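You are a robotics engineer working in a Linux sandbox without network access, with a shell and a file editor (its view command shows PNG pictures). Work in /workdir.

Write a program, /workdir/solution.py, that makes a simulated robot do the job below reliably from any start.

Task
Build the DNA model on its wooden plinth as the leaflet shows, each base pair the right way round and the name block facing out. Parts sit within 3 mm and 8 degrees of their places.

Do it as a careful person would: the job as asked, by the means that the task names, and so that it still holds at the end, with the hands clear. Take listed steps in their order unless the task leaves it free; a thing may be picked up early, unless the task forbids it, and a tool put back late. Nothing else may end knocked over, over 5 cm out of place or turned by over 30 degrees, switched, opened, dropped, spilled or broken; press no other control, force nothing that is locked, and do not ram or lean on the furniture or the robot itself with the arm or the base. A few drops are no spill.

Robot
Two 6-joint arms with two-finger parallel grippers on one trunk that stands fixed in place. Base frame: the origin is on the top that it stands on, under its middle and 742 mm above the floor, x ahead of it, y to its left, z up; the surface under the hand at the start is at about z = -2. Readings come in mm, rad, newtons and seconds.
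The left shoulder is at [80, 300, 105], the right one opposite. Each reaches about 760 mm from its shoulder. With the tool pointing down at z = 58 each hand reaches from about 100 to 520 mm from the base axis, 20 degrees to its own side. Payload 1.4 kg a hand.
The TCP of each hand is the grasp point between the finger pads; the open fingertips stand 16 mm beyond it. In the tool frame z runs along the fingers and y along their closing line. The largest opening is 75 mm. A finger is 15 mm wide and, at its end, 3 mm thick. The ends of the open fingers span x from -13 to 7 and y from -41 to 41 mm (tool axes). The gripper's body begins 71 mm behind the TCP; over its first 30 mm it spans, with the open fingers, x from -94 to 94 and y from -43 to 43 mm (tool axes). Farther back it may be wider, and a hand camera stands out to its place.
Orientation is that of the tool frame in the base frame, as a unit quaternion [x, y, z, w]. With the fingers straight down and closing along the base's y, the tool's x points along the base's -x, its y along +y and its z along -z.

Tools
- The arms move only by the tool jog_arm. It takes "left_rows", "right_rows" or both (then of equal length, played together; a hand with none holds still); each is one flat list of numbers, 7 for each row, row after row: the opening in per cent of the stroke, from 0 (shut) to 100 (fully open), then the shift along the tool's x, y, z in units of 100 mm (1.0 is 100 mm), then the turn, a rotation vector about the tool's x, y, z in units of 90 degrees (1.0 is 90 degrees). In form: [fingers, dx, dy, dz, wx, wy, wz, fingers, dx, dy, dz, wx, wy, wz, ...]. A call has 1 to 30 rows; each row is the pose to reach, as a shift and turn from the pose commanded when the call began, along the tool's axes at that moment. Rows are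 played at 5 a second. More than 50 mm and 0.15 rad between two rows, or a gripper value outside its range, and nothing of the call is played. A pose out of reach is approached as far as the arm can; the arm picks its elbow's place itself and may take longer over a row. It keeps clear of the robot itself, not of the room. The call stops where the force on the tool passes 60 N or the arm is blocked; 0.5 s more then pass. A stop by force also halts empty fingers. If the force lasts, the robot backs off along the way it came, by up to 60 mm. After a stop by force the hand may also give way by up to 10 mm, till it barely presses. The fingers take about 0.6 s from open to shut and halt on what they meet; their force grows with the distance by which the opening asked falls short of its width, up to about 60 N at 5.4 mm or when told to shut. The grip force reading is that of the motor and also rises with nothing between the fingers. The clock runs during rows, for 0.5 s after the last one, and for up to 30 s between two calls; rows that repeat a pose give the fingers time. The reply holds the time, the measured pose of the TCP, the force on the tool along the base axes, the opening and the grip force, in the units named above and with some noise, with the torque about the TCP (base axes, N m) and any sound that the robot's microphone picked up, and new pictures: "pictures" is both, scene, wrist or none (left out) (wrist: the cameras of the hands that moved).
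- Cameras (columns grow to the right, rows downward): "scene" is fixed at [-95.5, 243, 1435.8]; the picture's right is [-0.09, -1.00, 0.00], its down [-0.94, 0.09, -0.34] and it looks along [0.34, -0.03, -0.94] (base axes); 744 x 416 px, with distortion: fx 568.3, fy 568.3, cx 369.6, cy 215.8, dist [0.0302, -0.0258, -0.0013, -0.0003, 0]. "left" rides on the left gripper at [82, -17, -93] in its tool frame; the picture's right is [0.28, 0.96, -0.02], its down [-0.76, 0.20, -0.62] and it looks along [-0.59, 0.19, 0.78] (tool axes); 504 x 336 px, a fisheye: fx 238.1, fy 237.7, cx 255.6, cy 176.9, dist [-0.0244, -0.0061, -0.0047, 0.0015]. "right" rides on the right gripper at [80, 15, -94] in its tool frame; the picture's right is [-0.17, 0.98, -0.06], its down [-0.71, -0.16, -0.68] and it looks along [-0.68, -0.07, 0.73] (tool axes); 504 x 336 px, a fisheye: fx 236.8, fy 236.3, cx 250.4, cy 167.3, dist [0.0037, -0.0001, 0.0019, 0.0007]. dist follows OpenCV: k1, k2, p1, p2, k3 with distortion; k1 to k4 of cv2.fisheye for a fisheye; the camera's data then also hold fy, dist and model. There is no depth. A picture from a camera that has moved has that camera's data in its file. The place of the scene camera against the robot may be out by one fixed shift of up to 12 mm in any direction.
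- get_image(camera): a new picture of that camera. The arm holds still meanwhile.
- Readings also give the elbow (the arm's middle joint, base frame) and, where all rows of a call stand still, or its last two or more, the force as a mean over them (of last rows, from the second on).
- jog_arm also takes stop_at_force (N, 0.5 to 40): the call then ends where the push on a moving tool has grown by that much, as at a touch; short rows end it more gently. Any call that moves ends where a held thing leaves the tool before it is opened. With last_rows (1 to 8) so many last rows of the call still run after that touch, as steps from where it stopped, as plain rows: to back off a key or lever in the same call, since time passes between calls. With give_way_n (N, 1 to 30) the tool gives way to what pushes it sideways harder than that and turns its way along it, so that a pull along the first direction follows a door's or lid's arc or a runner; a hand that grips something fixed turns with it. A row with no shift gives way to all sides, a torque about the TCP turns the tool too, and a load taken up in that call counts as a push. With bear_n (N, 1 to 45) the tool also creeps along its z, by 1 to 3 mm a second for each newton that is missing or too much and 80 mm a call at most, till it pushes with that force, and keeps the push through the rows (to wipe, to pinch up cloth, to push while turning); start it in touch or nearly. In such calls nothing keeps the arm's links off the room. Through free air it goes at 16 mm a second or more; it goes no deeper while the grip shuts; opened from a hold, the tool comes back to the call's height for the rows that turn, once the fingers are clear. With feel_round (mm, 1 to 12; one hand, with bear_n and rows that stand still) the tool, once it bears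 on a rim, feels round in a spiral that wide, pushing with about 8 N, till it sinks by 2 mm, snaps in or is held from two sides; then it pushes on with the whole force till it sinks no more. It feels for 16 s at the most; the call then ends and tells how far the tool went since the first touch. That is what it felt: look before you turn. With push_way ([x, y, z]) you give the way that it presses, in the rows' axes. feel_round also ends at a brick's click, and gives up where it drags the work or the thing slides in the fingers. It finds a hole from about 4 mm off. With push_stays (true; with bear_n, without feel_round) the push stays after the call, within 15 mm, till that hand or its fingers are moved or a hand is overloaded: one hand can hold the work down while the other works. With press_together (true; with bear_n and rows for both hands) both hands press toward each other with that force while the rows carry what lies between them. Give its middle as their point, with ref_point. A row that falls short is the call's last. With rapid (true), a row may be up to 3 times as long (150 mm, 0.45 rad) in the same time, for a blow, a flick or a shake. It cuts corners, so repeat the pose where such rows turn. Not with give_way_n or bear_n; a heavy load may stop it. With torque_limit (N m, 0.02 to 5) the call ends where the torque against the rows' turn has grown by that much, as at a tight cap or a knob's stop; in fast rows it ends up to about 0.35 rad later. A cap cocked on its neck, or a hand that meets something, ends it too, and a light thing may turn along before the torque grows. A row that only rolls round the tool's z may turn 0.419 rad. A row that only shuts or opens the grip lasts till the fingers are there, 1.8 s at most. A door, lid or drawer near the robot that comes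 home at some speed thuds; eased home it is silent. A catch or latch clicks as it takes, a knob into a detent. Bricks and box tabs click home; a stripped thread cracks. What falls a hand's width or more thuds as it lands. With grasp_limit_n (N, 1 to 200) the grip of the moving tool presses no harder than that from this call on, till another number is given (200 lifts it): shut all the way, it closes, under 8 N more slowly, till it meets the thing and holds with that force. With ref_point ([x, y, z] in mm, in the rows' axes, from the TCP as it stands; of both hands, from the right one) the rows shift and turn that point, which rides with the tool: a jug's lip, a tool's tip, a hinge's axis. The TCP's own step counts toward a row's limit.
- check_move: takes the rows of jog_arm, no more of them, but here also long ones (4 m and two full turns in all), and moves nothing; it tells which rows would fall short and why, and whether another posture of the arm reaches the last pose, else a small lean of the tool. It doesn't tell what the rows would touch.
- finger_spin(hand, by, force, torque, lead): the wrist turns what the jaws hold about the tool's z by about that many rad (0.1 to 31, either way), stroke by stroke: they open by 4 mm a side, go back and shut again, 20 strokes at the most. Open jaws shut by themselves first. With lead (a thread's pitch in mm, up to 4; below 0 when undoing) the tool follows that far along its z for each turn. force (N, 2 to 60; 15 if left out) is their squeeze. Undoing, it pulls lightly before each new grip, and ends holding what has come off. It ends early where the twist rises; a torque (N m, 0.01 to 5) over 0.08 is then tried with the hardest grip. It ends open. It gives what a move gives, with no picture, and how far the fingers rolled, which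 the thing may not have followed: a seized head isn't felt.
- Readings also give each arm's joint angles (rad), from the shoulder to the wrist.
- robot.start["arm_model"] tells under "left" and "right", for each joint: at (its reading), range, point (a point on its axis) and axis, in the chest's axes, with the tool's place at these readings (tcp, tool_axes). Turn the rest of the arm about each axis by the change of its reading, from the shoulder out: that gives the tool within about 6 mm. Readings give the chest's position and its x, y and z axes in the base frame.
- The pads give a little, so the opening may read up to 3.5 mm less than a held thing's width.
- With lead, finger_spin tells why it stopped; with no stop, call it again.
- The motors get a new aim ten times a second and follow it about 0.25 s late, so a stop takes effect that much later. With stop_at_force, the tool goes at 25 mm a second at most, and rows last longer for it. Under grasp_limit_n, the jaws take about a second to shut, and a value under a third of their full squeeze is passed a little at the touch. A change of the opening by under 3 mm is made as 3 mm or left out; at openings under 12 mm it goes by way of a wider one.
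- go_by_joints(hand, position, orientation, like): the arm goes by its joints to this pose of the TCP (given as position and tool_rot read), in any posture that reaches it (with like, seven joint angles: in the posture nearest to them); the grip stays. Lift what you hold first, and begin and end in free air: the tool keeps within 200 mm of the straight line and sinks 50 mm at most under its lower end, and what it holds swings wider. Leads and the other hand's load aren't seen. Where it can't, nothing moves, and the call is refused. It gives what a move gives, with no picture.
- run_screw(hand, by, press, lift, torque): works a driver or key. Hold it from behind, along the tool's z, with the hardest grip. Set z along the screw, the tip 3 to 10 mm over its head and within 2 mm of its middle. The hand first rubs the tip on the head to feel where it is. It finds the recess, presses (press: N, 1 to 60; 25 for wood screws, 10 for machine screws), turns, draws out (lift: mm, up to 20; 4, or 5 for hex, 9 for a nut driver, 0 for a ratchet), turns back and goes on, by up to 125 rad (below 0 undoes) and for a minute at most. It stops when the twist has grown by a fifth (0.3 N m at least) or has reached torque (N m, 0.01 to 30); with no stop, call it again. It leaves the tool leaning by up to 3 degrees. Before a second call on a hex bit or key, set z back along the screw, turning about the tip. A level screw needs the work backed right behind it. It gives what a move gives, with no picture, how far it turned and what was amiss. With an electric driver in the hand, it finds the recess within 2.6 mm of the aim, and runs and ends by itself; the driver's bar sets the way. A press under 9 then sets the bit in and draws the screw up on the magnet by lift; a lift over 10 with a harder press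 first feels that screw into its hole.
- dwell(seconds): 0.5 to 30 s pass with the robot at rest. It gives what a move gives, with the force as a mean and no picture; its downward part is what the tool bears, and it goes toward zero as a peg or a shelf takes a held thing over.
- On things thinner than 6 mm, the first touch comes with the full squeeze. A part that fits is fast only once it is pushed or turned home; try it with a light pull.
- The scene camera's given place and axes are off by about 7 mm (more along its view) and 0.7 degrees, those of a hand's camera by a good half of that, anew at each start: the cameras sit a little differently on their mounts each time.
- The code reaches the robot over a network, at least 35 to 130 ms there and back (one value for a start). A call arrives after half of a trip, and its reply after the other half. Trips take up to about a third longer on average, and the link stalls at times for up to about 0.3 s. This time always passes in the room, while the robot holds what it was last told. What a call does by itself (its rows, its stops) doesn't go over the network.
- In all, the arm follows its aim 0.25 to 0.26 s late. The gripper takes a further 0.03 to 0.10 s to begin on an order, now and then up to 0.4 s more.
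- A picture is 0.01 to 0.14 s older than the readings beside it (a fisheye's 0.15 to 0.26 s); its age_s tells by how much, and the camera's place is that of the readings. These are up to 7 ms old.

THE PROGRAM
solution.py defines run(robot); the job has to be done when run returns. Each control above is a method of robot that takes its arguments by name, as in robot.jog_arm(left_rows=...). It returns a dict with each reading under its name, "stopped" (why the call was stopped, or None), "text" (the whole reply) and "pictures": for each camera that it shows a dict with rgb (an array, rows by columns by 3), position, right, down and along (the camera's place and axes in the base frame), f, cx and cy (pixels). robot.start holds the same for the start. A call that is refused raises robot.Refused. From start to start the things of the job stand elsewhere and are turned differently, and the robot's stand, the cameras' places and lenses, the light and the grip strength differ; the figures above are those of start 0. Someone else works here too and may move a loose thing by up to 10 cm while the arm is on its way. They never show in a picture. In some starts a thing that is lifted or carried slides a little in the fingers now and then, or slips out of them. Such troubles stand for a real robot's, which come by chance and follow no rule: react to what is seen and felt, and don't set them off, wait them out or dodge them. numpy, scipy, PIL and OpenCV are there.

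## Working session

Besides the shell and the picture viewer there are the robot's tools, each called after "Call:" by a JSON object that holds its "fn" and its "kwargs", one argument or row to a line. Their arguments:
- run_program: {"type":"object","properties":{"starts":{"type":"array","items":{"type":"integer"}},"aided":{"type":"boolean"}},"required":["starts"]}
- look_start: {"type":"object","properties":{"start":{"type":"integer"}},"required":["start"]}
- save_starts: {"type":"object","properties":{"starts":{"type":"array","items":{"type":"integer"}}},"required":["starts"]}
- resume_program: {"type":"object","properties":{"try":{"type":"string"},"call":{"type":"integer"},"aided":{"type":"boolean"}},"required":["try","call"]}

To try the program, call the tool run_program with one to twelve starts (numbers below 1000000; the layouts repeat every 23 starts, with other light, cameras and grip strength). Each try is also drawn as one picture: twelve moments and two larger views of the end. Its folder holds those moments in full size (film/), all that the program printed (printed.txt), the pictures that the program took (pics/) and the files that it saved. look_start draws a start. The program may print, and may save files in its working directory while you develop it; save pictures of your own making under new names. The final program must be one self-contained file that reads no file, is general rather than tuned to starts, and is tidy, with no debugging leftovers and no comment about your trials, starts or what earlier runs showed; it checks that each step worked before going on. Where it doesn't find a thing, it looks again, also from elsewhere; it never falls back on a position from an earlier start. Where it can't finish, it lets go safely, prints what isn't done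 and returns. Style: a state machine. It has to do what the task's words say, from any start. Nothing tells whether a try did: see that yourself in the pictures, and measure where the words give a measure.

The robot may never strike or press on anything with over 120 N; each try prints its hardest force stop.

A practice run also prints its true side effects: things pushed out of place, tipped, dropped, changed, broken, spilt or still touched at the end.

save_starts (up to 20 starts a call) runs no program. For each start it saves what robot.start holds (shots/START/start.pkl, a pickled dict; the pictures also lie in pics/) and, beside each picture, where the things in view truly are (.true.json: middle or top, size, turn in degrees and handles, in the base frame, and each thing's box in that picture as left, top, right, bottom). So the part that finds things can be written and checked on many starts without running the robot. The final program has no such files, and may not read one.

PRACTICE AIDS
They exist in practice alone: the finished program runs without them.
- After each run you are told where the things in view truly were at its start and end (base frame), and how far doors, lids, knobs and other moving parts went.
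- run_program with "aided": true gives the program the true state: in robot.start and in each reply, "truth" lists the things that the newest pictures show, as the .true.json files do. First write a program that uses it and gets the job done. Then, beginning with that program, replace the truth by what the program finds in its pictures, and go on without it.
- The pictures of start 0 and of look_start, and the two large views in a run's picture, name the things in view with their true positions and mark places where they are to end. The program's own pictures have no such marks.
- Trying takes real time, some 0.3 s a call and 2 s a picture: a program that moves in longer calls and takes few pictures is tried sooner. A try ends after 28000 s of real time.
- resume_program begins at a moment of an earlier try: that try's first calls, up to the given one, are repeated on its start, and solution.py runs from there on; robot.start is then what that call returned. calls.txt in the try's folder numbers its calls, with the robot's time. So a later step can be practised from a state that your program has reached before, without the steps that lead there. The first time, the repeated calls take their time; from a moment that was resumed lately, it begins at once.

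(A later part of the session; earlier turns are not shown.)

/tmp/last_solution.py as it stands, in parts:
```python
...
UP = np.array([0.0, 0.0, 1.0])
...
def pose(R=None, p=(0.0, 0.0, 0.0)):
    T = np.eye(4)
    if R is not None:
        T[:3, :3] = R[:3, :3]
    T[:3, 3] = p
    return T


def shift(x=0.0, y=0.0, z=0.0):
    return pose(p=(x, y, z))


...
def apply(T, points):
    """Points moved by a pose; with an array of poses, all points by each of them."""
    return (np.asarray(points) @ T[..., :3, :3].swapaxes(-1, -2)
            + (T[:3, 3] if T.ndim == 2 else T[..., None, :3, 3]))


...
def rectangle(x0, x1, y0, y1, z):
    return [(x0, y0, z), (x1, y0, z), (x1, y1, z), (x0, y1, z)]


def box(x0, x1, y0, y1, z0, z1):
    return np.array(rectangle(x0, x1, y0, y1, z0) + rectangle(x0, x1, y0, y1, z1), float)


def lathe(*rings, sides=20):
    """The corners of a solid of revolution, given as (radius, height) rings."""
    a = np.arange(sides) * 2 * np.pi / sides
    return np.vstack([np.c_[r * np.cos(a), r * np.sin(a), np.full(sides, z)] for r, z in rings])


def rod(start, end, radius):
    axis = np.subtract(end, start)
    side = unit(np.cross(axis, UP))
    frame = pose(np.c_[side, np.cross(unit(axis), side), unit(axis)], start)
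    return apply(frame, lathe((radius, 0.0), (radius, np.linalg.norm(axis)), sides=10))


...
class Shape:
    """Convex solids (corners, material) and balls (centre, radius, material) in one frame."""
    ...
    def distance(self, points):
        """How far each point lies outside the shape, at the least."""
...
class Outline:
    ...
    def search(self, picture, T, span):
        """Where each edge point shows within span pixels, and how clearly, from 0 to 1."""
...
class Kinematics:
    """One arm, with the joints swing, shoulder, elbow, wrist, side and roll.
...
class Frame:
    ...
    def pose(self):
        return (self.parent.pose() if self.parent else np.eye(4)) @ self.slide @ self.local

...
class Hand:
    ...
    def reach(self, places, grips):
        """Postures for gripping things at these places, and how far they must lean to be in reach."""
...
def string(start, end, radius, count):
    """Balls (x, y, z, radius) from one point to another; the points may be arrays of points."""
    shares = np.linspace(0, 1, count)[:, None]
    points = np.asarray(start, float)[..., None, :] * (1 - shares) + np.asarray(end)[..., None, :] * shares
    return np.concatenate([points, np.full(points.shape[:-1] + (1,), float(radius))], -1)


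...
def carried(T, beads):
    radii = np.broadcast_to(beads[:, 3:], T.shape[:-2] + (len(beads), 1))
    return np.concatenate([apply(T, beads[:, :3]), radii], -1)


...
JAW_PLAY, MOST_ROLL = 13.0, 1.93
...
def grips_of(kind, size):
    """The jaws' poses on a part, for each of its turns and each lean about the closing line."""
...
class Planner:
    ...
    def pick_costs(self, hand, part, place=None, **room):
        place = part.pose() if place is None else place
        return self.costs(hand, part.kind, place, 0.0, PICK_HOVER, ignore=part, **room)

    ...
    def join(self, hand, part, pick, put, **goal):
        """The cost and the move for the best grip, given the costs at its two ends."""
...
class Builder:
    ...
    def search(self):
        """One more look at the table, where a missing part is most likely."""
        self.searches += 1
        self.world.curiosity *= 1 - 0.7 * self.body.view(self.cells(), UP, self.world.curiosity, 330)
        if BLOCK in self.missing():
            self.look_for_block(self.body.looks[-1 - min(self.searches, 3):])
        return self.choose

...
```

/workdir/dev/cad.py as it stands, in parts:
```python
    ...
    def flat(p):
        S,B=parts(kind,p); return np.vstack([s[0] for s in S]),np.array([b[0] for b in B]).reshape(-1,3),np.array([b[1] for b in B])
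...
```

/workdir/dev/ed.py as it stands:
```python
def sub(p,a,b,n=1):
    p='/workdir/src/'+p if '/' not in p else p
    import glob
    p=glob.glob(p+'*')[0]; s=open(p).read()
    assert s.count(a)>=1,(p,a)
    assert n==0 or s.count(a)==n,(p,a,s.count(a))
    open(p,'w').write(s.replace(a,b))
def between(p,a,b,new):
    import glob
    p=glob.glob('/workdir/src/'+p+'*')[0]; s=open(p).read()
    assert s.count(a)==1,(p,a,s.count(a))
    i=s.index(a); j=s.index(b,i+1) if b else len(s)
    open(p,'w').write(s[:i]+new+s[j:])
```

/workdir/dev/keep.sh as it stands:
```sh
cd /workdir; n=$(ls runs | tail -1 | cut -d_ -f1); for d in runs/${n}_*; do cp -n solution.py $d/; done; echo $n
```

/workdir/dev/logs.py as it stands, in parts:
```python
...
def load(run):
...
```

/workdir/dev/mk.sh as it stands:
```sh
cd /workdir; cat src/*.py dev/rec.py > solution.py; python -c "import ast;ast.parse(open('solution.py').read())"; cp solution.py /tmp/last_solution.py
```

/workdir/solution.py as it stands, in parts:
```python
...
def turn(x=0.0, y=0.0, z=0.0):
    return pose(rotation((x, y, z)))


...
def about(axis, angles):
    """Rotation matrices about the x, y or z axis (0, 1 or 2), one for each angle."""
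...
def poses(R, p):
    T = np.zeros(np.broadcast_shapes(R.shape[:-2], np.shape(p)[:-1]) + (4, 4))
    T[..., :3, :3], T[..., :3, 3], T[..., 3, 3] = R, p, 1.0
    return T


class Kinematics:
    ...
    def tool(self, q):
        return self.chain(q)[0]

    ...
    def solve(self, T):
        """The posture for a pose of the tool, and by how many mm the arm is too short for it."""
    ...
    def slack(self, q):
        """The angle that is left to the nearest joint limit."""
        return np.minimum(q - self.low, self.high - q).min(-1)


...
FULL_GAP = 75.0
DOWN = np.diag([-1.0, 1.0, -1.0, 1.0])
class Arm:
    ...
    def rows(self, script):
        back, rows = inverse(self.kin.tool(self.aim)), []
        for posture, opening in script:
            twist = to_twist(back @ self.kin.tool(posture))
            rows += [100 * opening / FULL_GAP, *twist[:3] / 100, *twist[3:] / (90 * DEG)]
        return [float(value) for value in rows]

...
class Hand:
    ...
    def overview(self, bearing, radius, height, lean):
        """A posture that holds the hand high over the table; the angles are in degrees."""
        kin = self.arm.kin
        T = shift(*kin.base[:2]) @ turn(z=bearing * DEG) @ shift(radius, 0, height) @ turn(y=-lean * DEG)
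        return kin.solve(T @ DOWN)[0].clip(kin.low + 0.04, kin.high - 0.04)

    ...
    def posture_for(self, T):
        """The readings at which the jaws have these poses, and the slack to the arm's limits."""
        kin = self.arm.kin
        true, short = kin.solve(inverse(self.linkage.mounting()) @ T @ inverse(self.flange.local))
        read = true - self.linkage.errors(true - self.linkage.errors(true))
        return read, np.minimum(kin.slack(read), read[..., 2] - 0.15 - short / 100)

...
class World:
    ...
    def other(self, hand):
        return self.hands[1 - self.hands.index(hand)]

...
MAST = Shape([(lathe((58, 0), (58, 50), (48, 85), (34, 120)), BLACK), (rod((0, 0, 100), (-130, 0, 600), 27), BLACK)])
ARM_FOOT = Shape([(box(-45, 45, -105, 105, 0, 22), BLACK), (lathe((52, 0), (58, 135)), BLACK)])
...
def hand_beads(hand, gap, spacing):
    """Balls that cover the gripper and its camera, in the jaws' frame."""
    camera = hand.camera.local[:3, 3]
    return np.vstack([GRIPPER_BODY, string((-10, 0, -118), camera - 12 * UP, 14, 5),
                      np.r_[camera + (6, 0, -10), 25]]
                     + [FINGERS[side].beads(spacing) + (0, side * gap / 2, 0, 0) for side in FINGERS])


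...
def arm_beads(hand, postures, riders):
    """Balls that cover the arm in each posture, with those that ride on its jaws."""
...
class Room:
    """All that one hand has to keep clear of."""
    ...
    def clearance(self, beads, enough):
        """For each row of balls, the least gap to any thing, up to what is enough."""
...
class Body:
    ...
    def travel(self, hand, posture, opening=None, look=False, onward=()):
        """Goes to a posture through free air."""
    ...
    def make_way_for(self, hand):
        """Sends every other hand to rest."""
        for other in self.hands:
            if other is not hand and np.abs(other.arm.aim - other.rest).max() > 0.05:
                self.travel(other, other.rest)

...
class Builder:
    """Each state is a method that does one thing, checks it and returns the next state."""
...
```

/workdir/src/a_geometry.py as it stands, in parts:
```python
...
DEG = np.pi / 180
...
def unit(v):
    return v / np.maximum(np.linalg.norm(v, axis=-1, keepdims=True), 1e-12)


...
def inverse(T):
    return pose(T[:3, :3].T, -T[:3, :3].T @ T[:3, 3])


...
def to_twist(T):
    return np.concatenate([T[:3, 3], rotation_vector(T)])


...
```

View /workdir/shots/5/pics/000_scene.png

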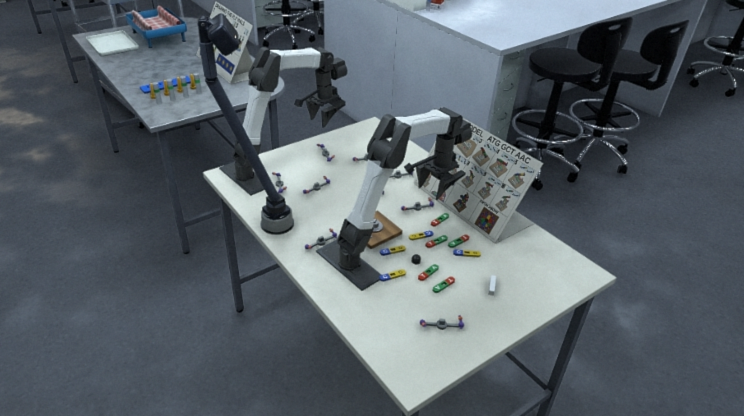

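```bash
cd /workdir && PYTHONPATH=dev python - <<'E'
from ed import *
sub('g_arm','''        back, rows = inverse(self.kin.tool(self.aim)), []
        for posture, opening in script:
            twist = to_twist(back @ self.kin.tool(posture))
            rows += [100 * opening / FULL_GAP, *twist[:3] / 100, *twist[3:] / (90 * DEG)]
''','''        back, rows, turned = inverse(self.kin.tool(self.aim)), [], np.zeros(3)
        for posture, opening in script:
            moved, shortest = to_twist(back @ self.kin.tool(posture)).reshape(2, 3)
            beyond_half_turn = np.linalg.norm(shortest - turned) > 4
            turned = shortest - 2 * np.pi * unit(shortest) if beyond_half_turn else shortest
            rows += [100 * opening / FULL_GAP, *moved / 100, *turned / (90 * DEG)]
''')
E
cat > dev/probe_guard.py <<'E'
def _choose(self):
    W=self.world; out=[]; rng=np.random.default_rng(int(self.robot.start['pictures']['left']['rgb'].sum())%1000)
    for h,sg in zip(W.hands,(-1,1)):
        self.body.make_way_for(h)
        self.body.travel(h,h.overview(sg*35,230,150,0),22)
        b,r,z,le,si,ro=rng.uniform((-0.8,60,10,-0.6,-0.7,-1.9),(2.0,560,200,1.0,0.7,1.9),(30000,6)).T; b=b*sg
        z=np.where(rng.uniform(size=len(z))<0.6,z*0.1+15,z)
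        R=about(2,b)@about(1,-le)@about(0,si)@about(2,ro)@DOWN[:3,:3]
        Q,s=h.posture_for(poses(R,np.c_[h.arm.kin.base[:2]+np.c_[r*np.cos(b),r*np.sin(b)],z])); Q=Q[s>0.06]
        room=Room(W,h); room.things=[t for t in room.things if t[0] in(MAST,ARM_FOOT)]
        g=room.clearance(arm_beads(h,Q,hand_beads(h,22,40))[:,3:],60)
        for q in Q[(g>-12)&(g<22)][:330]:
            sh=1-np.linspace(1,0,25)[1:]**2; P=h.arm.aim+sh[:,None]*(q-h.arm.aim)
            try: t=self.robot.r.check_move(**{h.arm.side+'_rows':h.arm.rows([(p,22) for p in P])})['text']
            except self.robot.Refused as e: t='REF '+str(e)
            out.append((h.arm.side,P,t,W.other(h).arm.read))
    pickle.dump(out,open('probe.pkl','wb'))
Builder.choose=_choose
E
sh dev/mk.sh; cat dev/probe_guard.py >> solution.py; grep -n "def unit" -A3 src/a_geometry.py; cat src/b_solids.py | sed -n 1,110p
```

```text
20:def unit(v):
21-    return v / np.maximum(np.linalg.norm(v, axis=-1, keepdims=True), 1e-12)
22-
23-
# ---------------------------------------------------------------------------
# Solid models
# ---------------------------------------------------------------------------

(UNKNOWN, TABLE, FINGER, GREY, PURPLE, ORANGE, GREEN, RED, YELLOW, BLUE, WOOD, STEEL, WHITE,
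 BLACK) = range(14)

# How each material looks from above, as a share of the table's white.
PAINT = np.array([
    (0.5, 0.5, 0.5), (0.92, 0.92, 0.92), (0.22, 0.23, 0.22), (0.48, 0.52, 0.57),
    (0.42, 0.27, 0.72), (0.95, 0.42, 0.22), (0.25, 0.60, 0.27), (0.88, 0.25, 0.27),
    (1.12, 0.92, 0.22), (0.18, 0.36, 0.82), (0.62, 0.45, 0.30), (0.62, 0.65, 0.72),
    (0.85, 0.87, 0.87), (0.18, 0.18, 0.19)])


def rectangle(x0, x1, y0, y1, z):
    return [(x0, y0, z), (x1, y0, z), (x1, y1, z), (x0, y1, z)]


def box(x0, x1, y0, y1, z0, z1):
    return np.array(rectangle(x0, x1, y0, y1, z0) + rectangle(x0, x1, y0, y1, z1), float)


def lathe(*rings, sides=20):
    """The corners of a solid of revolution, given as (radius, height) rings."""
    a = np.arange(sides) * 2 * np.pi / sides
    return np.vstack([np.c_[r * np.cos(a), r * np.sin(a), np.full(sides, z)] for r, z in rings])


def rod(start, end, radius):
    axis = np.subtract(end, start)
    side = unit(np.cross(axis, UP))
    frame = pose(np.c_[side, np.cross(unit(axis), side), unit(axis)], start)
    return apply(frame, lathe((radius, 0.0), (radius, np.linalg.norm(axis)), sides=10))


def peg(half_x, half_y, z0, z1, chamfer):
    x, y = half_x - chamfer, half_y - chamfer
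    return np.vstack([box(-half_x, half_x, -half_y, half_y, z0, z1 - chamfer),
                      rectangle(-x, x, -y, y, z1)])


class Shape:
    """Convex solids (corners, material) and balls (centre, radius, material) in one frame."""

    def __init__(self, solids, balls=(), spacing=1.5):
        self.material = np.array([s[1] for s in solids] + [b[2] for b in balls])
        self.solid_count = len(solids)
        hulls = [ConvexHull(s[0]) for s in solids]
        middles = [(h.min_bound + h.max_bound) / 2 for h in hulls]
        self.centres = np.array(middles + [b[0] for b in balls], float)
        self.radii = np.array([np.linalg.norm(h.points - m, axis=1).max()
                               for h, m in zip(hulls, middles)] + [b[1] for b in balls])
        faces = [np.unique(h.equations.round(6) + 0.0, axis=0) for h in hulls]
        most = max(len(f) for f in faces)
        self.planes = np.array([np.resize(f, (most, 4)) for f in faces])
        self.corners = np.vstack([h.points for h in hulls])
        self.corner_material = np.repeat(self.material[:len(hulls)], [len(h.points) for h in hulls])
        self.reach = max([np.linalg.norm(self.corners, axis=1).max()]
                         + [np.linalg.norm(b[0]) + b[1] for b in balls])
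        self._sample_edges(hulls, spacing)
        self._sample_inside()

    def _sample_inside(self):
        spots = [self.corners] + [self.centres[self.solid_count:] + way * self.radii[self.solid_count:, None]
                                  for way in (-1, 1)]
        self.low, self.high = np.vstack(spots).min(0), np.vstack(spots).max(0)
        spots = np.random.default_rng(0).uniform(self.low, self.high, (600, 3))
        eye = UP * 20 * self.reach
        rays = unit(spots - eye)
        ray, depth, solid, _ = self.cast(eye, rays)
        self.spots = (eye + rays[ray] * (depth[:, None] + 2.0))[:120]
        self.spot_materials = self.material[solid][:120]

    def _sample_edges(self, hulls, spacing):
        rows, first = [], 0
        for number, hull in enumerate(hulls):
            for face, corner in itertools.product(range(len(hull.simplices)), range(3)):
                other = hull.neighbors[face, corner]
                a, b = hull.equations[face, :3], hull.equations[other, :3]
                if other < face or a @ b > 0.9999:
                    continue
                i, j = np.delete(hull.simplices[face], corner)
                count = max(1, int(np.linalg.norm(hull.points[i] - hull.points[j]) / spacing))
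                rows += [(first + i, first + j, number, (k + 0.5) / count, *a, *b)
                         for k in range(count)]
            first += len(hull.points)
        rows = np.array(rows)
        self.edge_ends, self.edge_solid = rows[:, :2].astype(int), rows[:, 2].astype(int)
        self.edge_share, self.face_a, self.face_b = rows[:, 3:4], rows[:, 4:7], rows[:, 7:10]
        start, end = self.corners[self.edge_ends.T]
        self.edge_points = start + (end - start) * self.edge_share
        self.edge_ways = unit(end - start)
        self.edge_sharp = (self.face_a * self.face_b).sum(1) < 0.5

    @functools.cache
    def beads(self, spacing):
        """Balls (x, y, z, radius) along the shape's edges, that stand for it in tests for room."""
        points = np.vstack([self.corners[self.corner_material != UNKNOWN],
                            self.edge_points[self.material[self.edge_solid] != UNKNOWN]])
        points = points[np.unique(np.floor(points / spacing), axis=0, return_index=True)[1]]
        return np.vstack([np.pad(points, ((0, 0), (0, 1))), np.c_[self.centres, self.radii][self.solid_count:]])

    def contour(self, eye):
        """Points, directions and solids of the edges that may show from the eye."""
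        sight = self.edge_points - eye
        a, b = (sight * self.face_a).sum(1) < 0, (sight * self.face_b).sum(1) < 0
        shown = np.flatnonzero((a ^ b) | (a & b & self.edge_sharp))
        points, ways = [self.edge_points[shown]], [self.edge_ways[shown]]
        solids = [self.edge_solid[shown]]
```

Call:
{"fn": "run_program", "kwargs": {
  "starts": [51,54],
  "aided": true
}}

```text
start 51: the program ran to its end; ended at 72 s after 675 calls; force stops 0; side effects: none; picture: runs/020_start51/film.png
truly, at the start (base frame, mm): model plinth middle [222.0, -231.0, 19.0], turned -94.0 degrees; name block middle [320.0, -634.0, 3.0], turned -146.0 degrees; backbone rung middle [333.0, -90.0, 6.0], turned 179.0 degrees; green and red base pair middle [218.0, -478.0, -2.0], turned 4.0 degrees; backbone rung middle [133.0, 183.0, 6.0], turned 61.0 degrees; green and red base pair middle [399.0, -439.0, -2.0], turned 175.0 degrees; backbone rung middle [224.0, 80.0, 6.0], turned 0.0 degrees; yellow and blue base pair middle [204.0, -339.0, -2.0], turned -21.0 degrees; backbone rung middle [54.0, -166.0, 6.0], turned -5.0 degrees; yellow and blue base pair middle [374.0, -494.0, -2.0], turned -45.0 degrees; backbone rung middle [424.0, -230.0, 6.0], turned 154.0 degrees; yellow and blue base pair middle [325.0, -344.0, -2.0], turned 159.0 degrees; backbone rung middle [507.0, -46.0, 6.0], turned -24.0 degrees; green and red base pair middle [433.0, -326.0, -2.0], turned 4.0 degrees; backbone rung middle [497.0, 115.0, 6.0], turned -23.0 degrees; green and red base pair middle [342.0, -396.0, -2.0], turned -7.0 degrees
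truly, at the end (base frame, mm): model plinth middle [222.0, -231.0, 19.0], turned -94.0 degrees; name block middle [320.0, -634.0, 3.0], turned -146.0 degrees; backbone rung middle [333.0, -90.0, 6.0], turned 179.0 degrees; green and red base pair middle [218.0, -478.0, -2.0], turned 4.0 degrees; backbone rung middle [133.0, 183.0, 6.0], turned 61.0 degrees; green and red base pair middle [399.0, -439.0, -2.0], turned 175.0 degrees; backbone rung middle [224.0, 80.0, 6.0], turned 0.0 degrees; yellow and blue base pair middle [204.0, -339.0, -2.0], turned -21.0 degrees; backbone rung middle [54.0, -166.0, 6.0], turned -5.0 degrees; yellow and blue base pair middle [374.0, -494.0, -2.0], turned -45.0 degrees; backbone rung middle [424.0, -230.0, 6.0], turned 154.0 degrees; yellow and blue base pair middle [325.0, -344.0, -2.0], turned 159.0 degrees; backbone rung middle [507.0, -46.0, 6.0], turned -24.0 degrees; green and red base pair middle [433.0, -326.0, -2.0], turned 4.0 degrees; backbone rung middle [497.0, 115.0, 6.0], turned -23.0 degrees; green and red base pair middle [342.0, -396.0, -2.0], turned -7.0 degrees
0 moves 0 setbacks;   [7] block guess [ 297. -631.] -0.00

start 54: the program ran to its end; ended at 68 s after 675 calls; force stops 0; side effects: none; picture: runs/020_start54/film.png
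truly, at the start (base frame, mm): model plinth middle [306.0, 185.0, 19.0], turned 153.0 degrees; name block middle [281.0, -181.0, 3.0], turned -24.0 degrees; backbone rung middle [305.0, 586.0, 6.0], turned 7.0 degrees; green and red base pair middle [300.0, 35.0, -2.0], turned 157.0 degrees; backbone rung middle [237.0, 328.0, 6.0], turned -21.0 degrees; green and red base pair middle [112.0, -62.0, -2.0], turned 160.0 degrees; backbone rung middle [287.0, 445.0, 6.0], turned -7.0 degrees; yellow and blue base pair middle [220.0, 109.0, -2.0], turned -19.0 degrees; backbone rung middle [329.0, 695.0, 6.0], turned 62.0 degrees; yellow and blue base pair middle [448.0, -98.0, -2.0], turned -10.0 degrees; backbone rung middle [452.0, 349.0, 6.0], turned -27.0 degrees; yellow and blue base pair middle [222.0, -67.0, -2.0], turned 6.0 degrees; backbone rung middle [468.0, 407.0, 6.0], turned 166.0 degrees; green and red base pair middle [424.0, 108.0, -2.0], turned -6.0 degrees; backbone rung middle [608.0, 418.0, 6.0], turned 0.0 degrees; green and red base pair middle [406.0, 29.0, -2.0], turned -8.0 degrees
truly, at the end (base frame, mm): model plinth middle [306.0, 185.0, 19.0], turned 153.0 degrees; name block middle [281.0, -181.0, 3.0], turned -24.0 degrees; backbone rung middle [305.0, 586.0, 6.0], turned 7.0 degrees; green and red base pair middle [300.0, 35.0, -2.0], turned 157.0 degrees; backbone rung middle [237.0, 328.0, 6.0], turned -21.0 degrees; green and red base pair middle [112.0, -62.0, -2.0], turned 160.0 degrees; backbone rung middle [287.0, 445.0, 6.0], turned -7.0 degrees; yellow and blue base pair middle [220.0, 109.0, -2.0], turned -19.0 degrees; backbone rung middle [329.0, 695.0, 6.0], turned 62.0 degrees; yellow and blue base pair middle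 [448.0, -98.0, -2.0], turned -10.0 degrees; backbone rung middle [452.0, 349.0, 6.0], turned -27.0 degrees; yellow and blue base pair middle [222.0, -67.0, -2.0], turned 6.0 degrees; backbone rung middle [468.0, 407.0, 6.0], turned 166.0 degrees; green and red base pair middle [424.0, 108.0, -2.0], turned -6.0 degrees; backbone rung middle [608.0, 418.0, 6.0], turned 0.0 degrees; green and red base pair middle [406.0, 29.0, -2.0], turned -8.0 degrees
0 moves 0 setbacks;   [7] block guess [ 268.5 -190. ] -0.01
```

```bash
cd /workdir && sh dev/keep.sh; cat dev/logs.py; cat > dev/guard.py <<'E'
import pickle,re,sys,collections,glob,importlib.util
import numpy as np
exec(''.join(open(f).read() for f in sorted(glob.glob('src/*.py'))))
def DEBUG(*a):pass
np.set_printoptions(precision=1,suppress=True,linewidth=200)
D=[]
for run in ('020_start51','020_start54'):
    st=pickle.load(open(f'runs/{run}/log.pkl','rb'))[0][2]
    K={s:Kinematics(st,s) for s in('left','right')}
    for side,P,t,oq in pickle.load(open(f'runs/{run}/probe.pkl','rb')):
        m=re.search(r'\(row (\d+): ([^;]*); short by ([\d.]+) mm and ([\d.]+)',t)
        D.append((K[side],side,P,int(m[1]) if m else None,m[2] if m else t[:40],t,run))
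if __name__=='__main__':
    print(collections.Counter(d[4] for d in D))
    print(collections.Counter(d[3] for d in D if 'body' in d[4]))
    for d in D[:6]: print(d[5])
E
python dev/guard.py
```

```text
020
import pickle,glob,cv2,numpy as np,os
class Lazy(dict):
    def __missing__(s,k):
        if k!='rgb': raise KeyError(k)
        im=cv2.imread(s['file'])[:,:,::-1].copy(); assert im.sum()==s['sum'],s['file']
        return im
def load(run):
    d=run if os.path.isdir(run) else '/workdir/runs/'+run
    L=pickle.load(open(d+'/log.pkl','rb'))
    F={c:sorted(glob.glob(f'{d}/pics/*_{c}.png'),key=lambda f:int(os.path.basename(f).split('_')[0])) for c in('left','right','scene')}
    for i,(n,k,o) in list(enumerate(L))[::-1]:
        if isinstance(o,dict):
            for c,p in o['pictures'].items(): o['pictures'][c]=Lazy(p,file=F[c].pop())
    return L
Counter({'every row is in reach': 797, "the arm would meet the robot's body": 506, 'the arm would meet the other arm': 17})
Counter({14: 49, 19: 48, 16: 46, 17: 44, 18: 43, 11: 40, 12: 38, 15: 38, 20: 35, 13: 32, 10: 31, 21: 21, 22: 17, 9: 11, 23: 6, 24: 4, 8: 3})
every row is in reach
every row is in reach
left hand would fall short: row 18, 19, 20, 21, 22, 23, 24 (row 18: the arm would meet the robot's body; short by 4.0 mm and 0.052 rad; no clear posture reaches the last pose from here)
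every row is in reach
left hand would fall short: row 10, 11, 12, 13, 14, 15, 16, 17, 18, 19, 20, 21, 22, 23, 24 (row 10: the arm would meet the robot's body; short by 13.0 mm and 0.087 rad; no clear posture reaches the last pose from here; it does with the tool turned by [0.209, 0.105, 0.105] rad about the base axes)
every row is in reach
```

```bash
cd /workdir && cat > dev/guard2.py <<'E'
from guard import *
class H:
    def __init__(s,k,side): s.k=k; s.camera=type('C',(),{'local':shift(82,-17 if side=='left' else 15,-93)})
    def chain(s,q): return s.k.chain(q)
bod={'mfoot':(Shape([(lathe((58, 0), (58, 50), (48, 85), (34, 120)), BLACK)]),np.eye(4)),'pole':(Shape([(rod((0, 0, 100), (-130, 0, 600), 27), BLACK)]),np.eye(4))}
plate=Shape([(box(-45, 45, -105, 105, 0, 22), BLACK)]); col=Shape([(lathe((52, 0), (58, 135)), BLACK)])
def table(k,side,q):
    h=H(k,side); b=arm_beads(h,q,hand_beads(h,22,7)); names=np.array(['upper']*4+['fore']*9+['wrist']*3+['body']*16+['motor']*3+['brack']*5+['cam']+['fing']*(len(b)-41))
    B=dict(bod); y=k.base[1]
    B.update(plate=(plate,shift(80,y)),col=(col,shift(80,y)),oplate=(plate,shift(80,-y)),ocol=(col,shift(80,-y)))
    out={}
    for n,(s,T) in B.items():
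        d=s.distance(apply(inverse(T),b[:,:3]))-b[:,3]
        for g in set(names)-{'upper'}: i=np.flatnonzero(names==g)[d[names==g].argmin()]; out[n,g]=(d[i],b[i,:3])
    return out
if __name__=='__main__':
  R=collections.defaultdict(list); F=collections.defaultdict(list)
  for k,side,P,row,why,t,run in D:
    if row and 'body' in why:
        T=table(k,side,(P[row-1]+P[row-2])/2); key=min(T,key=lambda a:T[a][0]); R[key].append(T[key][0])
    elif not row:
        T=table(k,side,P[-1]); key=min(T,key=lambda a:T[a][0]); F[key].append(T[key][0])
  for key in sorted(set(R)|set(F)): print(key,len(R[key]),np.percentile(R[key],(0,10,50,90,100)) if R[key] else '', '| free',len(F[key]),np.percentile(F[key],(0,10,50)) if F[key] else '')
E
PYTHONPATH=dev python dev/guard2.py
```

```text
Traceback (most recent call last):
  File "/workdir/dev/guard2.py", line 1, in <module>
    from guard import *
  File "/workdir/dev/guard.py", line 3, in <module>
    exec(''.join(open(f).read() for f in sorted(glob.glob('src/*.py'))))
    ~~~~^^^^^^^^^^^^^^^^^^^^^^^^^^^^^^^^^^^^^^^^^^^^^^^^^^^^^^^^^^^^^^^^
  File "<string>", line 5, in <module>
ModuleNotFoundError: No module named 'cv2'
```

```bash
cd /workdir && python dev/guard2.py
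```

```text
('col', np.str_('body')) 46 [-23.4 -17.6 -10.2  15.9  20.9] | free 66 [-22.1 -16.5  -3.7]
('col', np.str_('brack')) 1 [-22.6 -22.6 -22.6 -22.6 -22.6] | free 8 [-17.9 -15.9  -8.6]
('col', np.str_('cam')) 114 [-32.5 -21.7  -2.5  21.1  43.7] | free 181 [-26.4 -14.8   0.2]
('col', np.str_('fing')) 39 [-25.1 -15.3   0.2  32.2  38.2] | free 35 [-21.  -14.7  -7. ]
('col', np.str_('fore')) 0  | free 9 [-9.2 -5.7  2. ]
('col', np.str_('motor')) 5 [ 2.4  3.8 12.6 19.3 20.4] | free 48 [-22.7 -18.6   0.7]
('mfoot', np.str_('body')) 19 [-26.7 -17.8  -7.9  -3.3   8. ] | free 81 [-20.6  -9.1   8. ]
('mfoot', np.str_('cam')) 14 [-36.6 -33.9 -15.8  16.6  18.8] | free 70 [-19.4  -3.8   9. ]
('mfoot', np.str_('fing')) 12 [-24.   -8.5  -4.8   0.6   6.9] | free 59 [-15.   -4.8  11. ]
('mfoot', np.str_('motor')) 0  | free 5 [-10.4  -7.9  -1.3]
('mfoot', np.str_('wrist')) 0  | free 8 [-10.   -4.4   4.1]
('ocol', np.str_('body')) 3 [-5.9 -5.4 -3.4 -1.9 -1.6] | free 5 [ 5.5  7.2 13.2]
('ocol', np.str_('cam')) 1 [0.4 0.4 0.4 0.4 0.4] | free 2 [-7.4 -5.   4.2]
('ocol', np.str_('fing')) 2 [-4.9 -3.8  0.8  5.5  6.6] | free 6 [ 5.6  8.  20.9]
('ocol', np.str_('wrist')) 0  | free 3 [11.8 11.9 12.3]
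('oplate', np.str_('fing')) 30 [-7.7 -3.4  8.1 17.8 24.5] | free 17 [-10.6  -8.2   7.9]
('plate', np.str_('body')) 3 [ 6.8  8.2 13.5 13.8 13.9] | free 10 [-12.2  -3.9   5.1]
('plate', np.str_('cam')) 7 [10.9 11.7 13.9 16.3 16.7] | free 43 [-24.8 -14.3   7.4]
('plate', np.str_('fing')) 99 [-10.7  -6.7   6.1  19.9  37.7] | free 55 [-10.5  -7.2   4. ]
('pole', np.str_('body')) 21 [-34.7 -22.  -10.9  -1.9  -1.2] | free 14 [-0.   1.6 13.2]
('pole', np.str_('brack')) 3 [-29.8 -26.4 -12.6 -10.6 -10.1] | free 0 
('pole', np.str_('cam')) 9 [-33.4 -32.2 -24.  -19.9 -18.5] | free 25 [-19.7 -11.    1.3]
('pole', np.str_('fing')) 4 [-13.4 -13.  -11.8 -10.   -9.3] | free 4 [-7.5 -5.8  6.2]
('pole', np.str_('fore')) 8 [-47.8 -40.3 -35.2  -6.3  21. ] | free 22 [-15.1 -10.1   6.5]
('pole', np.str_('motor')) 0  | free 6 [-10.8  -9.8  -3.7]
('pole', np.str_('wrist')) 66 [-36.8 -28.9 -13.3   4.1  22.4] | free 15 [-19.  -16.4   3.6]
```

```bash
cd /workdir && cat > dev/guard3.py <<'E'
from guard import *
from scipy.optimize import minimize
# samples
S=[]
for k,side,P,row,why,t,run in D:
    if row and 'body' in why: S+=[(k,side,P[row-1],1),(k,side,P[row-2],0),(k,side,P[row-3],0)]
    elif not row: S+=[(k,side,P[-1],0),(k,side,P[15],0)]
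y=np.array([s[3] for s in S]); T=np.array([s[0].tool(s[2]) for s in S]); by=np.array([s[0].base[1] for s in S])
CH=[s[0].chain(s[2]) for s in S]; J=np.array([c[1] for c in CH]); AX=np.array([c[2] for c in CH]); Q=np.array([s[2] for s in S])
pickle.dump((y,T,by,J,AX,Q),open('view/gs.pkl','wb'))
print(len(y),y.sum(),S[0][0].base)
im=np.full((700,1400,3),255,np.uint8)
for k,side,P,row,why,t,run in D:
    if row and 'body' not in why: continue
    q=P[row-1] if row else P[-1]; p=(k.tool(q)@shift(z=10))[:3,3]
    if p[2]>45: continue
    sg=1 if side=='left' else -1
    cv2.circle(im,(int(750+sg*p[1]*1.4),int(500-p[0]*1.4)),3,(0,0,255) if row else (0,160,0),-1)
cv2.circle(im,(750,500),int(58*1.4),(0,0,0))
for s in(-1,1): cv2.rectangle(im,(int(750+(s*300-105)*1.4),int(500-125*1.4)),(int(750+(s*300+105)*1.4),int(500-35*1.4)),(0,0,0))
cv2.imwrite('view/a.png',im[100:])
E
python dev/guard3.py; python -c "import torch" ; python -c "import jax"; python -c "import mujoco"; nproc
```

```text
3112 506 [ 60. 300. 105.]
2Traceback (most recent call last):
  File "<string>", line 1, in <module>
    import torch
ModuleNotFoundError: No module named 'torch'
Traceback (most recent call last):
  File "<string>", line 1, in <module>
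    import jax
ModuleNotFoundError: No module named 'jax'
```

View /workdir/view/a.png

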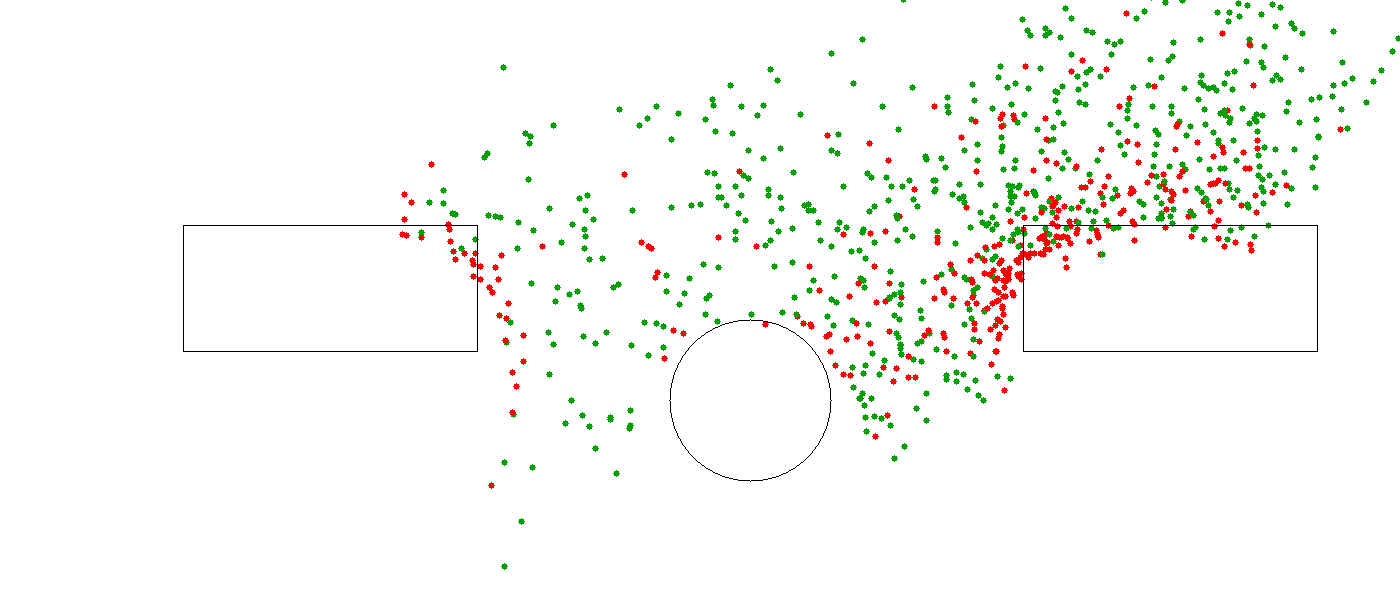

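```bash
cd /workdir && cat > dev/guard4.py <<'E'
from guard import *
from scipy.optimize import least_squares
y,T,by,J,AX,Q=pickle.load(open('view/gs.pkl','rb')); sg=np.sign(by)
P0=dict(px=50,phx=40,phy=100,pz=15,pr=5, cx=60,cr=45,cz=110, lx=20,lz=0,lr=45,lh=20, mx=0,mr=45,mz=60, ox0=0,ox1=-130,orr=15,
 tipr=3,tipy=12,tipz=12,frx=-55,frr=8,fry=22,frz=-45,ffx=0,ffr=8,ffy=22, bx0=-14,bx1=-74,byy=25,bz=-80,br=15,motr=30,motz=-140,camx=88,camz=-103,camr=20,camy=15,wr=30,fr=30)
N=list(P0)
def seg(p,a,b):
    d=b-a; t=(((p-a)*d).sum(-1)/(d*d).sum(-1)).clip(0,1); return np.linalg.norm(p-a-t[...,None]*d,axis=-1)
def dist(v,full=False):
    p=type('P',(),dict(zip(N,v)))
    hb=[string((0,s*p.tipy,p.tipz),(p.frx,s*p.fry,p.frz),0,5)+np.outer(np.linspace(p.tipr,p.frr,5),(0,0,0,1)) for s in(1,-1)]
    hb+=[(string((0,s*p.tipy,p.tipz),(p.ffx,s*p.ffy,-45),0,3)+np.outer(np.linspace(p.tipr,p.ffr,3),(0,0,0,1)))[1:] for s in(1,-1)]
    hb+=[string((x,-p.byy,p.bz),(x,p.byy,p.bz),p.br,3) for x in (p.bx0,(p.bx0+p.bx1)/2,p.bx1)]+[string((-44,0,-110),(-44,0,p.motz),p.motr,2)]
    B=carried(T,np.vstack(hb))
    cam=T[:,:3,3]+(T[:,:3,:3]@np.c_[np.full(len(T),p.camx),-sg*p.camy,np.full(len(T),p.camz)][...,None])[...,0]
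    el,wr,ce=J[:,2],J[:,3],J[:,4]; al=unit(wr-el); cr=el+14*al+58*np.cross(al,AX[:,2])
    B=np.concatenate([B,np.c_[cam,np.full(len(T),p.camr)][:,None],string(wr,ce-45*AX[:,4],p.wr,3),string(cr,wr,p.fr,6)],1)
    X=B[...,:3]; out=[]
    d=np.stack([np.abs(X[...,0]-p.px)-p.phx,np.abs(np.abs(X[...,1])-300)-p.phy,X[...,2]-p.pz],-1)
    out.append(np.linalg.norm(d.clip(0),axis=-1)+d.max(-1).clip(None,0)-p.pr)
    out.append(np.sqrt((X[...,0]-p.cx)**2+(np.abs(X[...,1])-300)**2+(X[...,2]-p.cz).clip(0)**2)-p.cr)
    c=J[:,0]+p.lx*np.c_[np.cos(Q[:,0]),np.sin(Q[:,0]),0*by]+p.lz*UP
    out.append(seg(X,(c-p.lh*AX[:,1])[:,None],(c+p.lh*AX[:,1])[:,None])-p.lr)
    out.append(np.sqrt((X[...,0]-p.mx)**2+X[...,1]**2+(X[...,2]-p.mz).clip(0)**2)-p.mr)
    out.append(seg(X,np.array([p.ox0,0,100]),np.array([p.ox1,0,600]))-p.orr)
    out=np.array(out)-B[...,3]
    return out if full else out.min((0,2))
v0=np.array(list(P0.values()),float); v=v0
for soft in(6,3,1.5):
    f=lambda v:np.r_[np.sqrt(np.logaddexp(0,dist(v)*(2*y-1)/soft)+1e-9),(v-v0)/25]
    v=least_squares(f,v,diff_step=None,max_nfev=25).x
    d=dist(v); print(soft,((d<0)!=y).sum(),np.percentile(d[y==1],(50,90,99,100)),np.percentile(d[y==0],(0,1,5)),flush=True)
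print({n:round(x,1) for n,x in zip(N,v.tolist())})
F=dist(v,True)[:,y==1]; print(collections.Counter(tuple(map(int,np.unravel_index(F[:,i].argmin(),F[:,i].shape))) for i in range(F.shape[1])).most_common(25))
E
time python dev/guard4.py
```

```text
6 380 [ 1.4 10.6 16.  33.5] [-10.8  -3.6   2. ]
3 377 [-0.8  7.8 13.3 30. ] [-13.   -5.5  -0.2]
1.5 399 [-1.4  6.6 12.4 28.5] [-14.1  -6.2  -1.1]
{'px': 58.4, 'phx': 19.0, 'phy': 89.8, 'pz': 45.5, 'pr': 17.0, 'cx': 54.1, 'cr': 47.5, 'cz': 112.5, 'lx': 13.1, 'lz': 8.2, 'lr': 57.6, 'lh': 0.0, 'mx': -0.8, 'mr': 46.0, 'mz': 57.7, 'ox0': -12.2, 'ox1': -166.1, 'orr': 25.9, 'tipr': 17.1, 'tipy': -1.7, 'tipz': 3.3, 'frx': -65.3, 'frr': 16.4, 'fry': 21.0, 'frz': -53.0, 'ffx': -4.3, 'ffr': 18.3, 'ffy': 12.5, 'bx0': -10.7, 'bx1': -83.0, 'byy': 22.6, 'bz': -77.3, 'br': 16.6, 'motr': 12.3, 'motz': -146.8, 'camx': 81.0, 'camz': -100.6, 'camr': 13.3, 'camy': 19.5, 'wr': 38.9, 'fr': 26.4}
[((2, 25), 106), ((0, 0), 67), ((0, 5), 59), ((4, 28), 55), ((2, 16), 19), ((2, 14), 19), ((0, 25), 16), ((4, 25), 12), ((0, 1), 10), ((0, 12), 9), ((0, 10), 8), ((4, 22), 8), ((3, 25), 7), ((0, 13), 7), ((4, 20), 6), ((0, 2), 6), ((0, 7), 5), ((3, 9), 5), ((3, 4), 5), ((0, 6), 4), ((0, 11), 4), ((2, 12), 4), ((3, 0), 4), ((4, 32), 4), ((4, 21), 4)]
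real	0m55.925s
user	0m54.034s
sys	0m7.061s
```

```bash
cd /workdir && cat dev/dry.py; ls runs | grep -E "^0(07|08|09|10)" | tr '\n' ' '
```

```text
# dry.py RUN...: survey from a log, then the planner and the moves against a perfect robot
import os,sys,glob,time,traceback,io
os.environ['OMP_NUM_THREADS']=os.environ['OPENBLAS_NUM_THREADS']='1'
sys.path.insert(0,'/workdir/dev')
from logs import load
for f in sorted(glob.glob('/workdir/src/*.py'))+['/workdir/dev/rec.py']: exec(compile(open(f).read(),f,'exec'))
class All(dict):
    def __contains__(s,k): return True
def dry(run):
    global REC
    L=load(run)
    class R:
        start=last=L[0][2]; log=[0]; check_move=lambda **k:{'text':''}
        class Refused(Exception): pass
    REC=R; B=Builder(R); body=B.body; W=B.world
    for n,k,o in L[1:]:
        for h in W.hands:
            a=h.arm; old=a.read; a.note(o); a.lag=(a.lag+a.read-old).clip(-a.STICKING,a.STICKING); h.follow()
            if a.side in o['pictures']: body.looks.append(Look(W,h,o['pictures'][a.side]))
        if len(body.looks)>=(22 if '007' in run else 12): break
    for h in W.hands: h.arm.get_in_step=lambda:0; h.arm.in_step=True; h.linkage.values[6:12]=0
    body.looks[-1].fits=All(); R.pics=R.rows=0
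    def perform(scripts,look=False):
        R.log.append(0); R.pics+=look
        for h,s in scripts.items():
            a=h.arm; T=a.kin.tool(np.array([a.aim]+[x[0] for x in s])); R.rows+=len(s)
            for A,C in zip(T,T[1:]):
                t=to_twist(inverse(A)@C); assert np.linalg.norm(t[:3])<50 and np.linalg.norm(t[3:])<.15,t
            a.note=lambda r:0; a.played(s,{"stopped":None}); a.read=a.aim-a.lag*.7; a.gap=a.opening or (B.move.width-1 if B.move else 0); h.follow()
    body.perform=perform; body.push=lambda *a:0; Look.evidence=lambda s,p:1; B.PRESSES=(45,); globals()["seat0"]=seat_of; B.press=lambda:B.tick_off; B.read_lettering=lambda b:(-1,True)
    globals()["slot_in"]=lambda l,c:(.7,.9); B.MOST_SETBACKS=1; B.MOST_SEARCHES=1
    so=sys.stdout; sys.stdout=f=io.StringIO(); t=time.time()
    try: B.run()
    except Exception: print(traceback.format_exc())
    sys.stdout=so; T=f.getvalue().split('\n'); open('/workdir/view/dry_'+os.path.basename(run)+'.txt','w').write('\n'.join(T))
    print(run[-11:],f't {time.time()-t:.0f} moves',sum('MOVE' in l for l in T),'pics',R.pics,'rows',R.rows,'worst',max([float(l.split()[3]) for l in T if 'direct cost' in l]+[0]),[l[:90] for l in T if 'Setback' in l or 'not found' in l],T[-3][:100] if not T[-2] else T[-2][:40],flush=True)
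for r in sys.argv[1:]: dry(r)
007_start1 007_start13 007_start17 007_start2 007_start22 007_start3 007_start5 007_start8 008_start0 009_start0 010_start10 010_start11 010_start12 010_start4 010_start6 010_start7 010_start9 
```

```bash
cd /workdir && cat > dev/guardm.py <<'E'
GP=type('P',(),{'px': 58.4, 'phx': 19.0, 'phy': 89.8, 'pz': 45.5, 'pr': 17.0, 'cx': 54.1, 'cr': 47.5, 'cz': 112.5, 'lx': 13.1, 'lz': 8.2, 'lr': 57.6, 'lh': 0.01, 'mx': -0.8, 'mr': 46.0, 'mz': 57.7, 'ox0': -12.2, 'ox1': -166.1, 'orr': 25.9, 'tipr': 17.1, 'tipy': -1.7, 'tipz': 3.3, 'frx': -65.3, 'frr': 16.4, 'fry': 21.0, 'frz': -53.0, 'ffx': -4.3, 'ffr': 18.3, 'ffy': 12.5, 'bx0': -10.7, 'bx1': -83.0, 'byy': 22.6, 'bz': -77.3, 'br': 16.6, 'motr': 12.3, 'motz': -146.8, 'camx': 81.0, 'camz': -100.6, 'camr': 13.3, 'camy': 19.5, 'wr': 38.9, 'fr': 26.4})
def _seg(p,a,b):
    d=b-a; t=(((p-a)*d).sum(-1)/(d*d).sum(-1)).clip(0,1); return np.linalg.norm(p-a-t[...,None]*d,axis=-1)
def guard(kin,Q):
    p=GP; T,J,AX=kin.chain(Q); sg=np.sign(kin.base[1])
    hb=[string((0,s*p.tipy,p.tipz),(p.frx,s*p.fry,p.frz),0,5)+np.outer(np.linspace(p.tipr,p.frr,5),(0,0,0,1)) for s in(1,-1)]
    hb+=[(string((0,s*p.tipy,p.tipz),(p.ffx,s*p.ffy,-45),0,3)+np.outer(np.linspace(p.tipr,p.ffr,3),(0,0,0,1)))[1:] for s in(1,-1)]
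    hb+=[string((x,-p.byy,p.bz),(x,p.byy,p.bz),p.br,3) for x in (p.bx0,(p.bx0+p.bx1)/2,p.bx1)]+[string((-44,0,-110),(-44,0,p.motz),p.motr,2),[(p.camx,-sg*p.camy,p.camz,p.camr)]]
    el,wr,ce=J[:,2],J[:,3],J[:,4]; al=unit(wr-el); cr=el+14*al+58*np.cross(al,AX[:,2])
    B=np.concatenate([carried(T,np.vstack(hb)),string(wr,ce-45*AX[:,4],p.wr,3),string(cr,wr,p.fr,6)],1)
    X=B[...,:3]; out=[]
    d=np.stack([np.abs(X[...,0]-p.px)-p.phx,np.abs(np.abs(X[...,1])-300)-p.phy,X[...,2]-p.pz],-1)
    out.append(np.linalg.norm(d.clip(0),axis=-1)+d.max(-1).clip(None,0)-p.pr)
    out.append(np.sqrt((X[...,0]-p.cx)**2+(np.abs(X[...,1])-300)**2+(X[...,2]-p.cz).clip(0)**2)-p.cr)
    c=J[:,0]+p.lx*np.c_[np.cos(Q[:,0]),np.sin(Q[:,0]),0*Q[:,0]]+p.lz*UP
    out.append(np.linalg.norm(X-c[:,None],axis=-1)-p.lr)
    out.append(np.sqrt((X[...,0]-p.mx)**2+X[...,1]**2+(X[...,2]-p.mz).clip(0)**2)-p.mr)
    out.append(_seg(X,np.array([p.ox0,0,100]),np.array([p.ox1,0,600]))-p.orr)
    return (np.array(out)-B[...,3]).min((0,2))
E
python - <<'E'
s=open('dev/dry.py').read()
s=s.replace("+['/workdir/dev/rec.py']","+['/workdir/dev/rec.py','/workdir/dev/guardm.py']")
s=s.replace("            for A,C in zip(T,T[1:]):","            g=guard(a.kin,np.array([x[0] for x in s]))\n            if g.min()<12: print('GUARD',a.side,g.round().astype(int).tolist()); R.g.append(int(g.min()))\n            for A,C in zip(T,T[1:]):")
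s=s.replace("R.pics=R.rows=0","R.pics=R.rows=0; R.g=[]\n    if os.environ.get('GRIPS'): return grips(B)")
s=s.replace("'pics',R.pics,","'guard',R.g,'pics',R.pics,")
s=s.replace("def dry(run):","""def grips(B):
    W=B.world
    for p in W.parts:
        if p.kind.grips and p.pose()[0,3]<170:
            print(p.kind.name,p.pose()[:2,3].round())
            for h in W.hands:
                C=B.planner.pick_costs(h,p); Q,l=h.reach(p.pose(),grips_of(p.kind,W.size)); G=guard(h.arm.kin,Q.reshape(-1,6)).reshape(C.shape)
                if os.environ['GRIPS']=='2':
                    for r in range(len(C)): print('  ',h.arm.side[0],r,' '.join('   .   ' if x>.05 or abs(q[5])>MOST_ROLL else f'{g:3.0f}/{c:<3.0f}' for g,c,x,q in zip(G[r],C[r],l[r],Q[r])))
                else: print('  ',h.arm.side[0],[(round(float(C.flat[k]),1),int(G.flat[k])) for k in np.argsort(C,axis=None)[:4] if C.flat[k]<99],'least guard',G[C<99].min(initial=99).round())
def dry(run):""")
open('dev/dry.py','w').write(s)
E
GRIPS=2 python dev/dry.py runs/019_start51 | grep -A8 -e "-16[0-9]"
```

```text
rung [  56. -165.]
   l 0    .       .     17/4    16/4    15/inf  15/inf  16/inf  16/inf  16/inf  16/inf  16/inf  16/inf  16/inf  15/inf   8/inf  -1/inf  -7/inf -14/inf -25/inf
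   l 1   2/inf   2/inf   3/inf   7/inf  10/inf   6/inf   2/inf  -3/inf  -8/inf -11/inf    .       .       .       .       .       .       .       .       .   
   l 2  12/inf  13/inf  14/inf  14/inf  15/inf  15/inf  15/inf  14/inf  14/inf  13/inf  12/3    12/1    11/1    11/2    12/3    13/5      .       .       .   
   l 3    .       .       .       .       .       .       .       .       .       .       .       .       .       .       .       .       .       .       .   
   r 0    .       .       .       .     -2/1    -1/1    -1/1    -1/0    -1/0     0/0     1/0     3/0     4/0     4/0     4/1     5/1     5/1     6/1     7/2  
   r 1    .       .       .       .       .       .       .       .       .       .       .       .       .       .       .       .       .       .       .   
   r 2    .       .       .       .     -1/1    -2/1    -3/1    -4/1    -4/0    -3/0    -3/0    -3/0    -3/0    -3/1    -3/1    -3/2    -2/3    -2/inf  -1/inf
   r 3 -42/inf -42/inf -42/inf -42/inf -40/inf -38/inf -43/inf -42/inf -36/inf -27/inf -16/inf  -4/inf   7/inf   8/inf   9/inf  10/inf   8/inf   2/inf  -1/inf
```

```bash
cd /workdir && cat > dev/probe_guard2.py <<'E'
import re
def _choose(self):
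    W=self.world
    for h,sg in zip(W.hands,(-1,1)):
      self.body.make_way_for(h)
      for op in (22,0):
        self.body.travel(h,h.overview(sg*60,230 if sg>0 else 400,130,0),op)
        for yaw,z,lean in((0,28,0),(180,28,0),(0,14,0),(180,14,0),(0,28,25),(180,28,25),(45,28,0),(225,28,0),(135,28,0),(315,28,0))[:10 if op else 2]:
            line=[]
            for x in range(0,150,15):
                Ts=np.array([shift(x,y,z)@turn(z=yaw*DEG)@DOWN@turn(y=lean*DEG*(1 if yaw else -1)) for y in np.arange(-130,-202,-3)])
                Q=h.arm.kin.solve(Ts)[0]
                if h.arm.kin.slack(Q).min()<0: line.append('  . '); continue
                P=list(h.arm.aim+np.linspace(0,1,6)[1:-1,None]*(Q[0]-h.arm.aim))+list(Q)
                t=self.robot.r.check_move(**{h.arm.side+'_rows':h.arm.rows([(p,op) for p in P])})['text']
                m=re.search(r'short: row ([\d, ]+)',t); bad=[int(a) for a in m[1].split(',')] if m else []
                ok=[k for k in range(5,29) if k not in bad]
                line.append(f'{-130-3*(max(ok)-5):4d}' if ok else '  X ')
            print('P',h.arm.side[0],op,f'{yaw:3d}',z,f'{lean:2d}',*line)
Builder.choose=_choose
E
sh dev/mk.sh; cat dev/probe_guard2.py >> solution.py
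```

```text
(no output)
```

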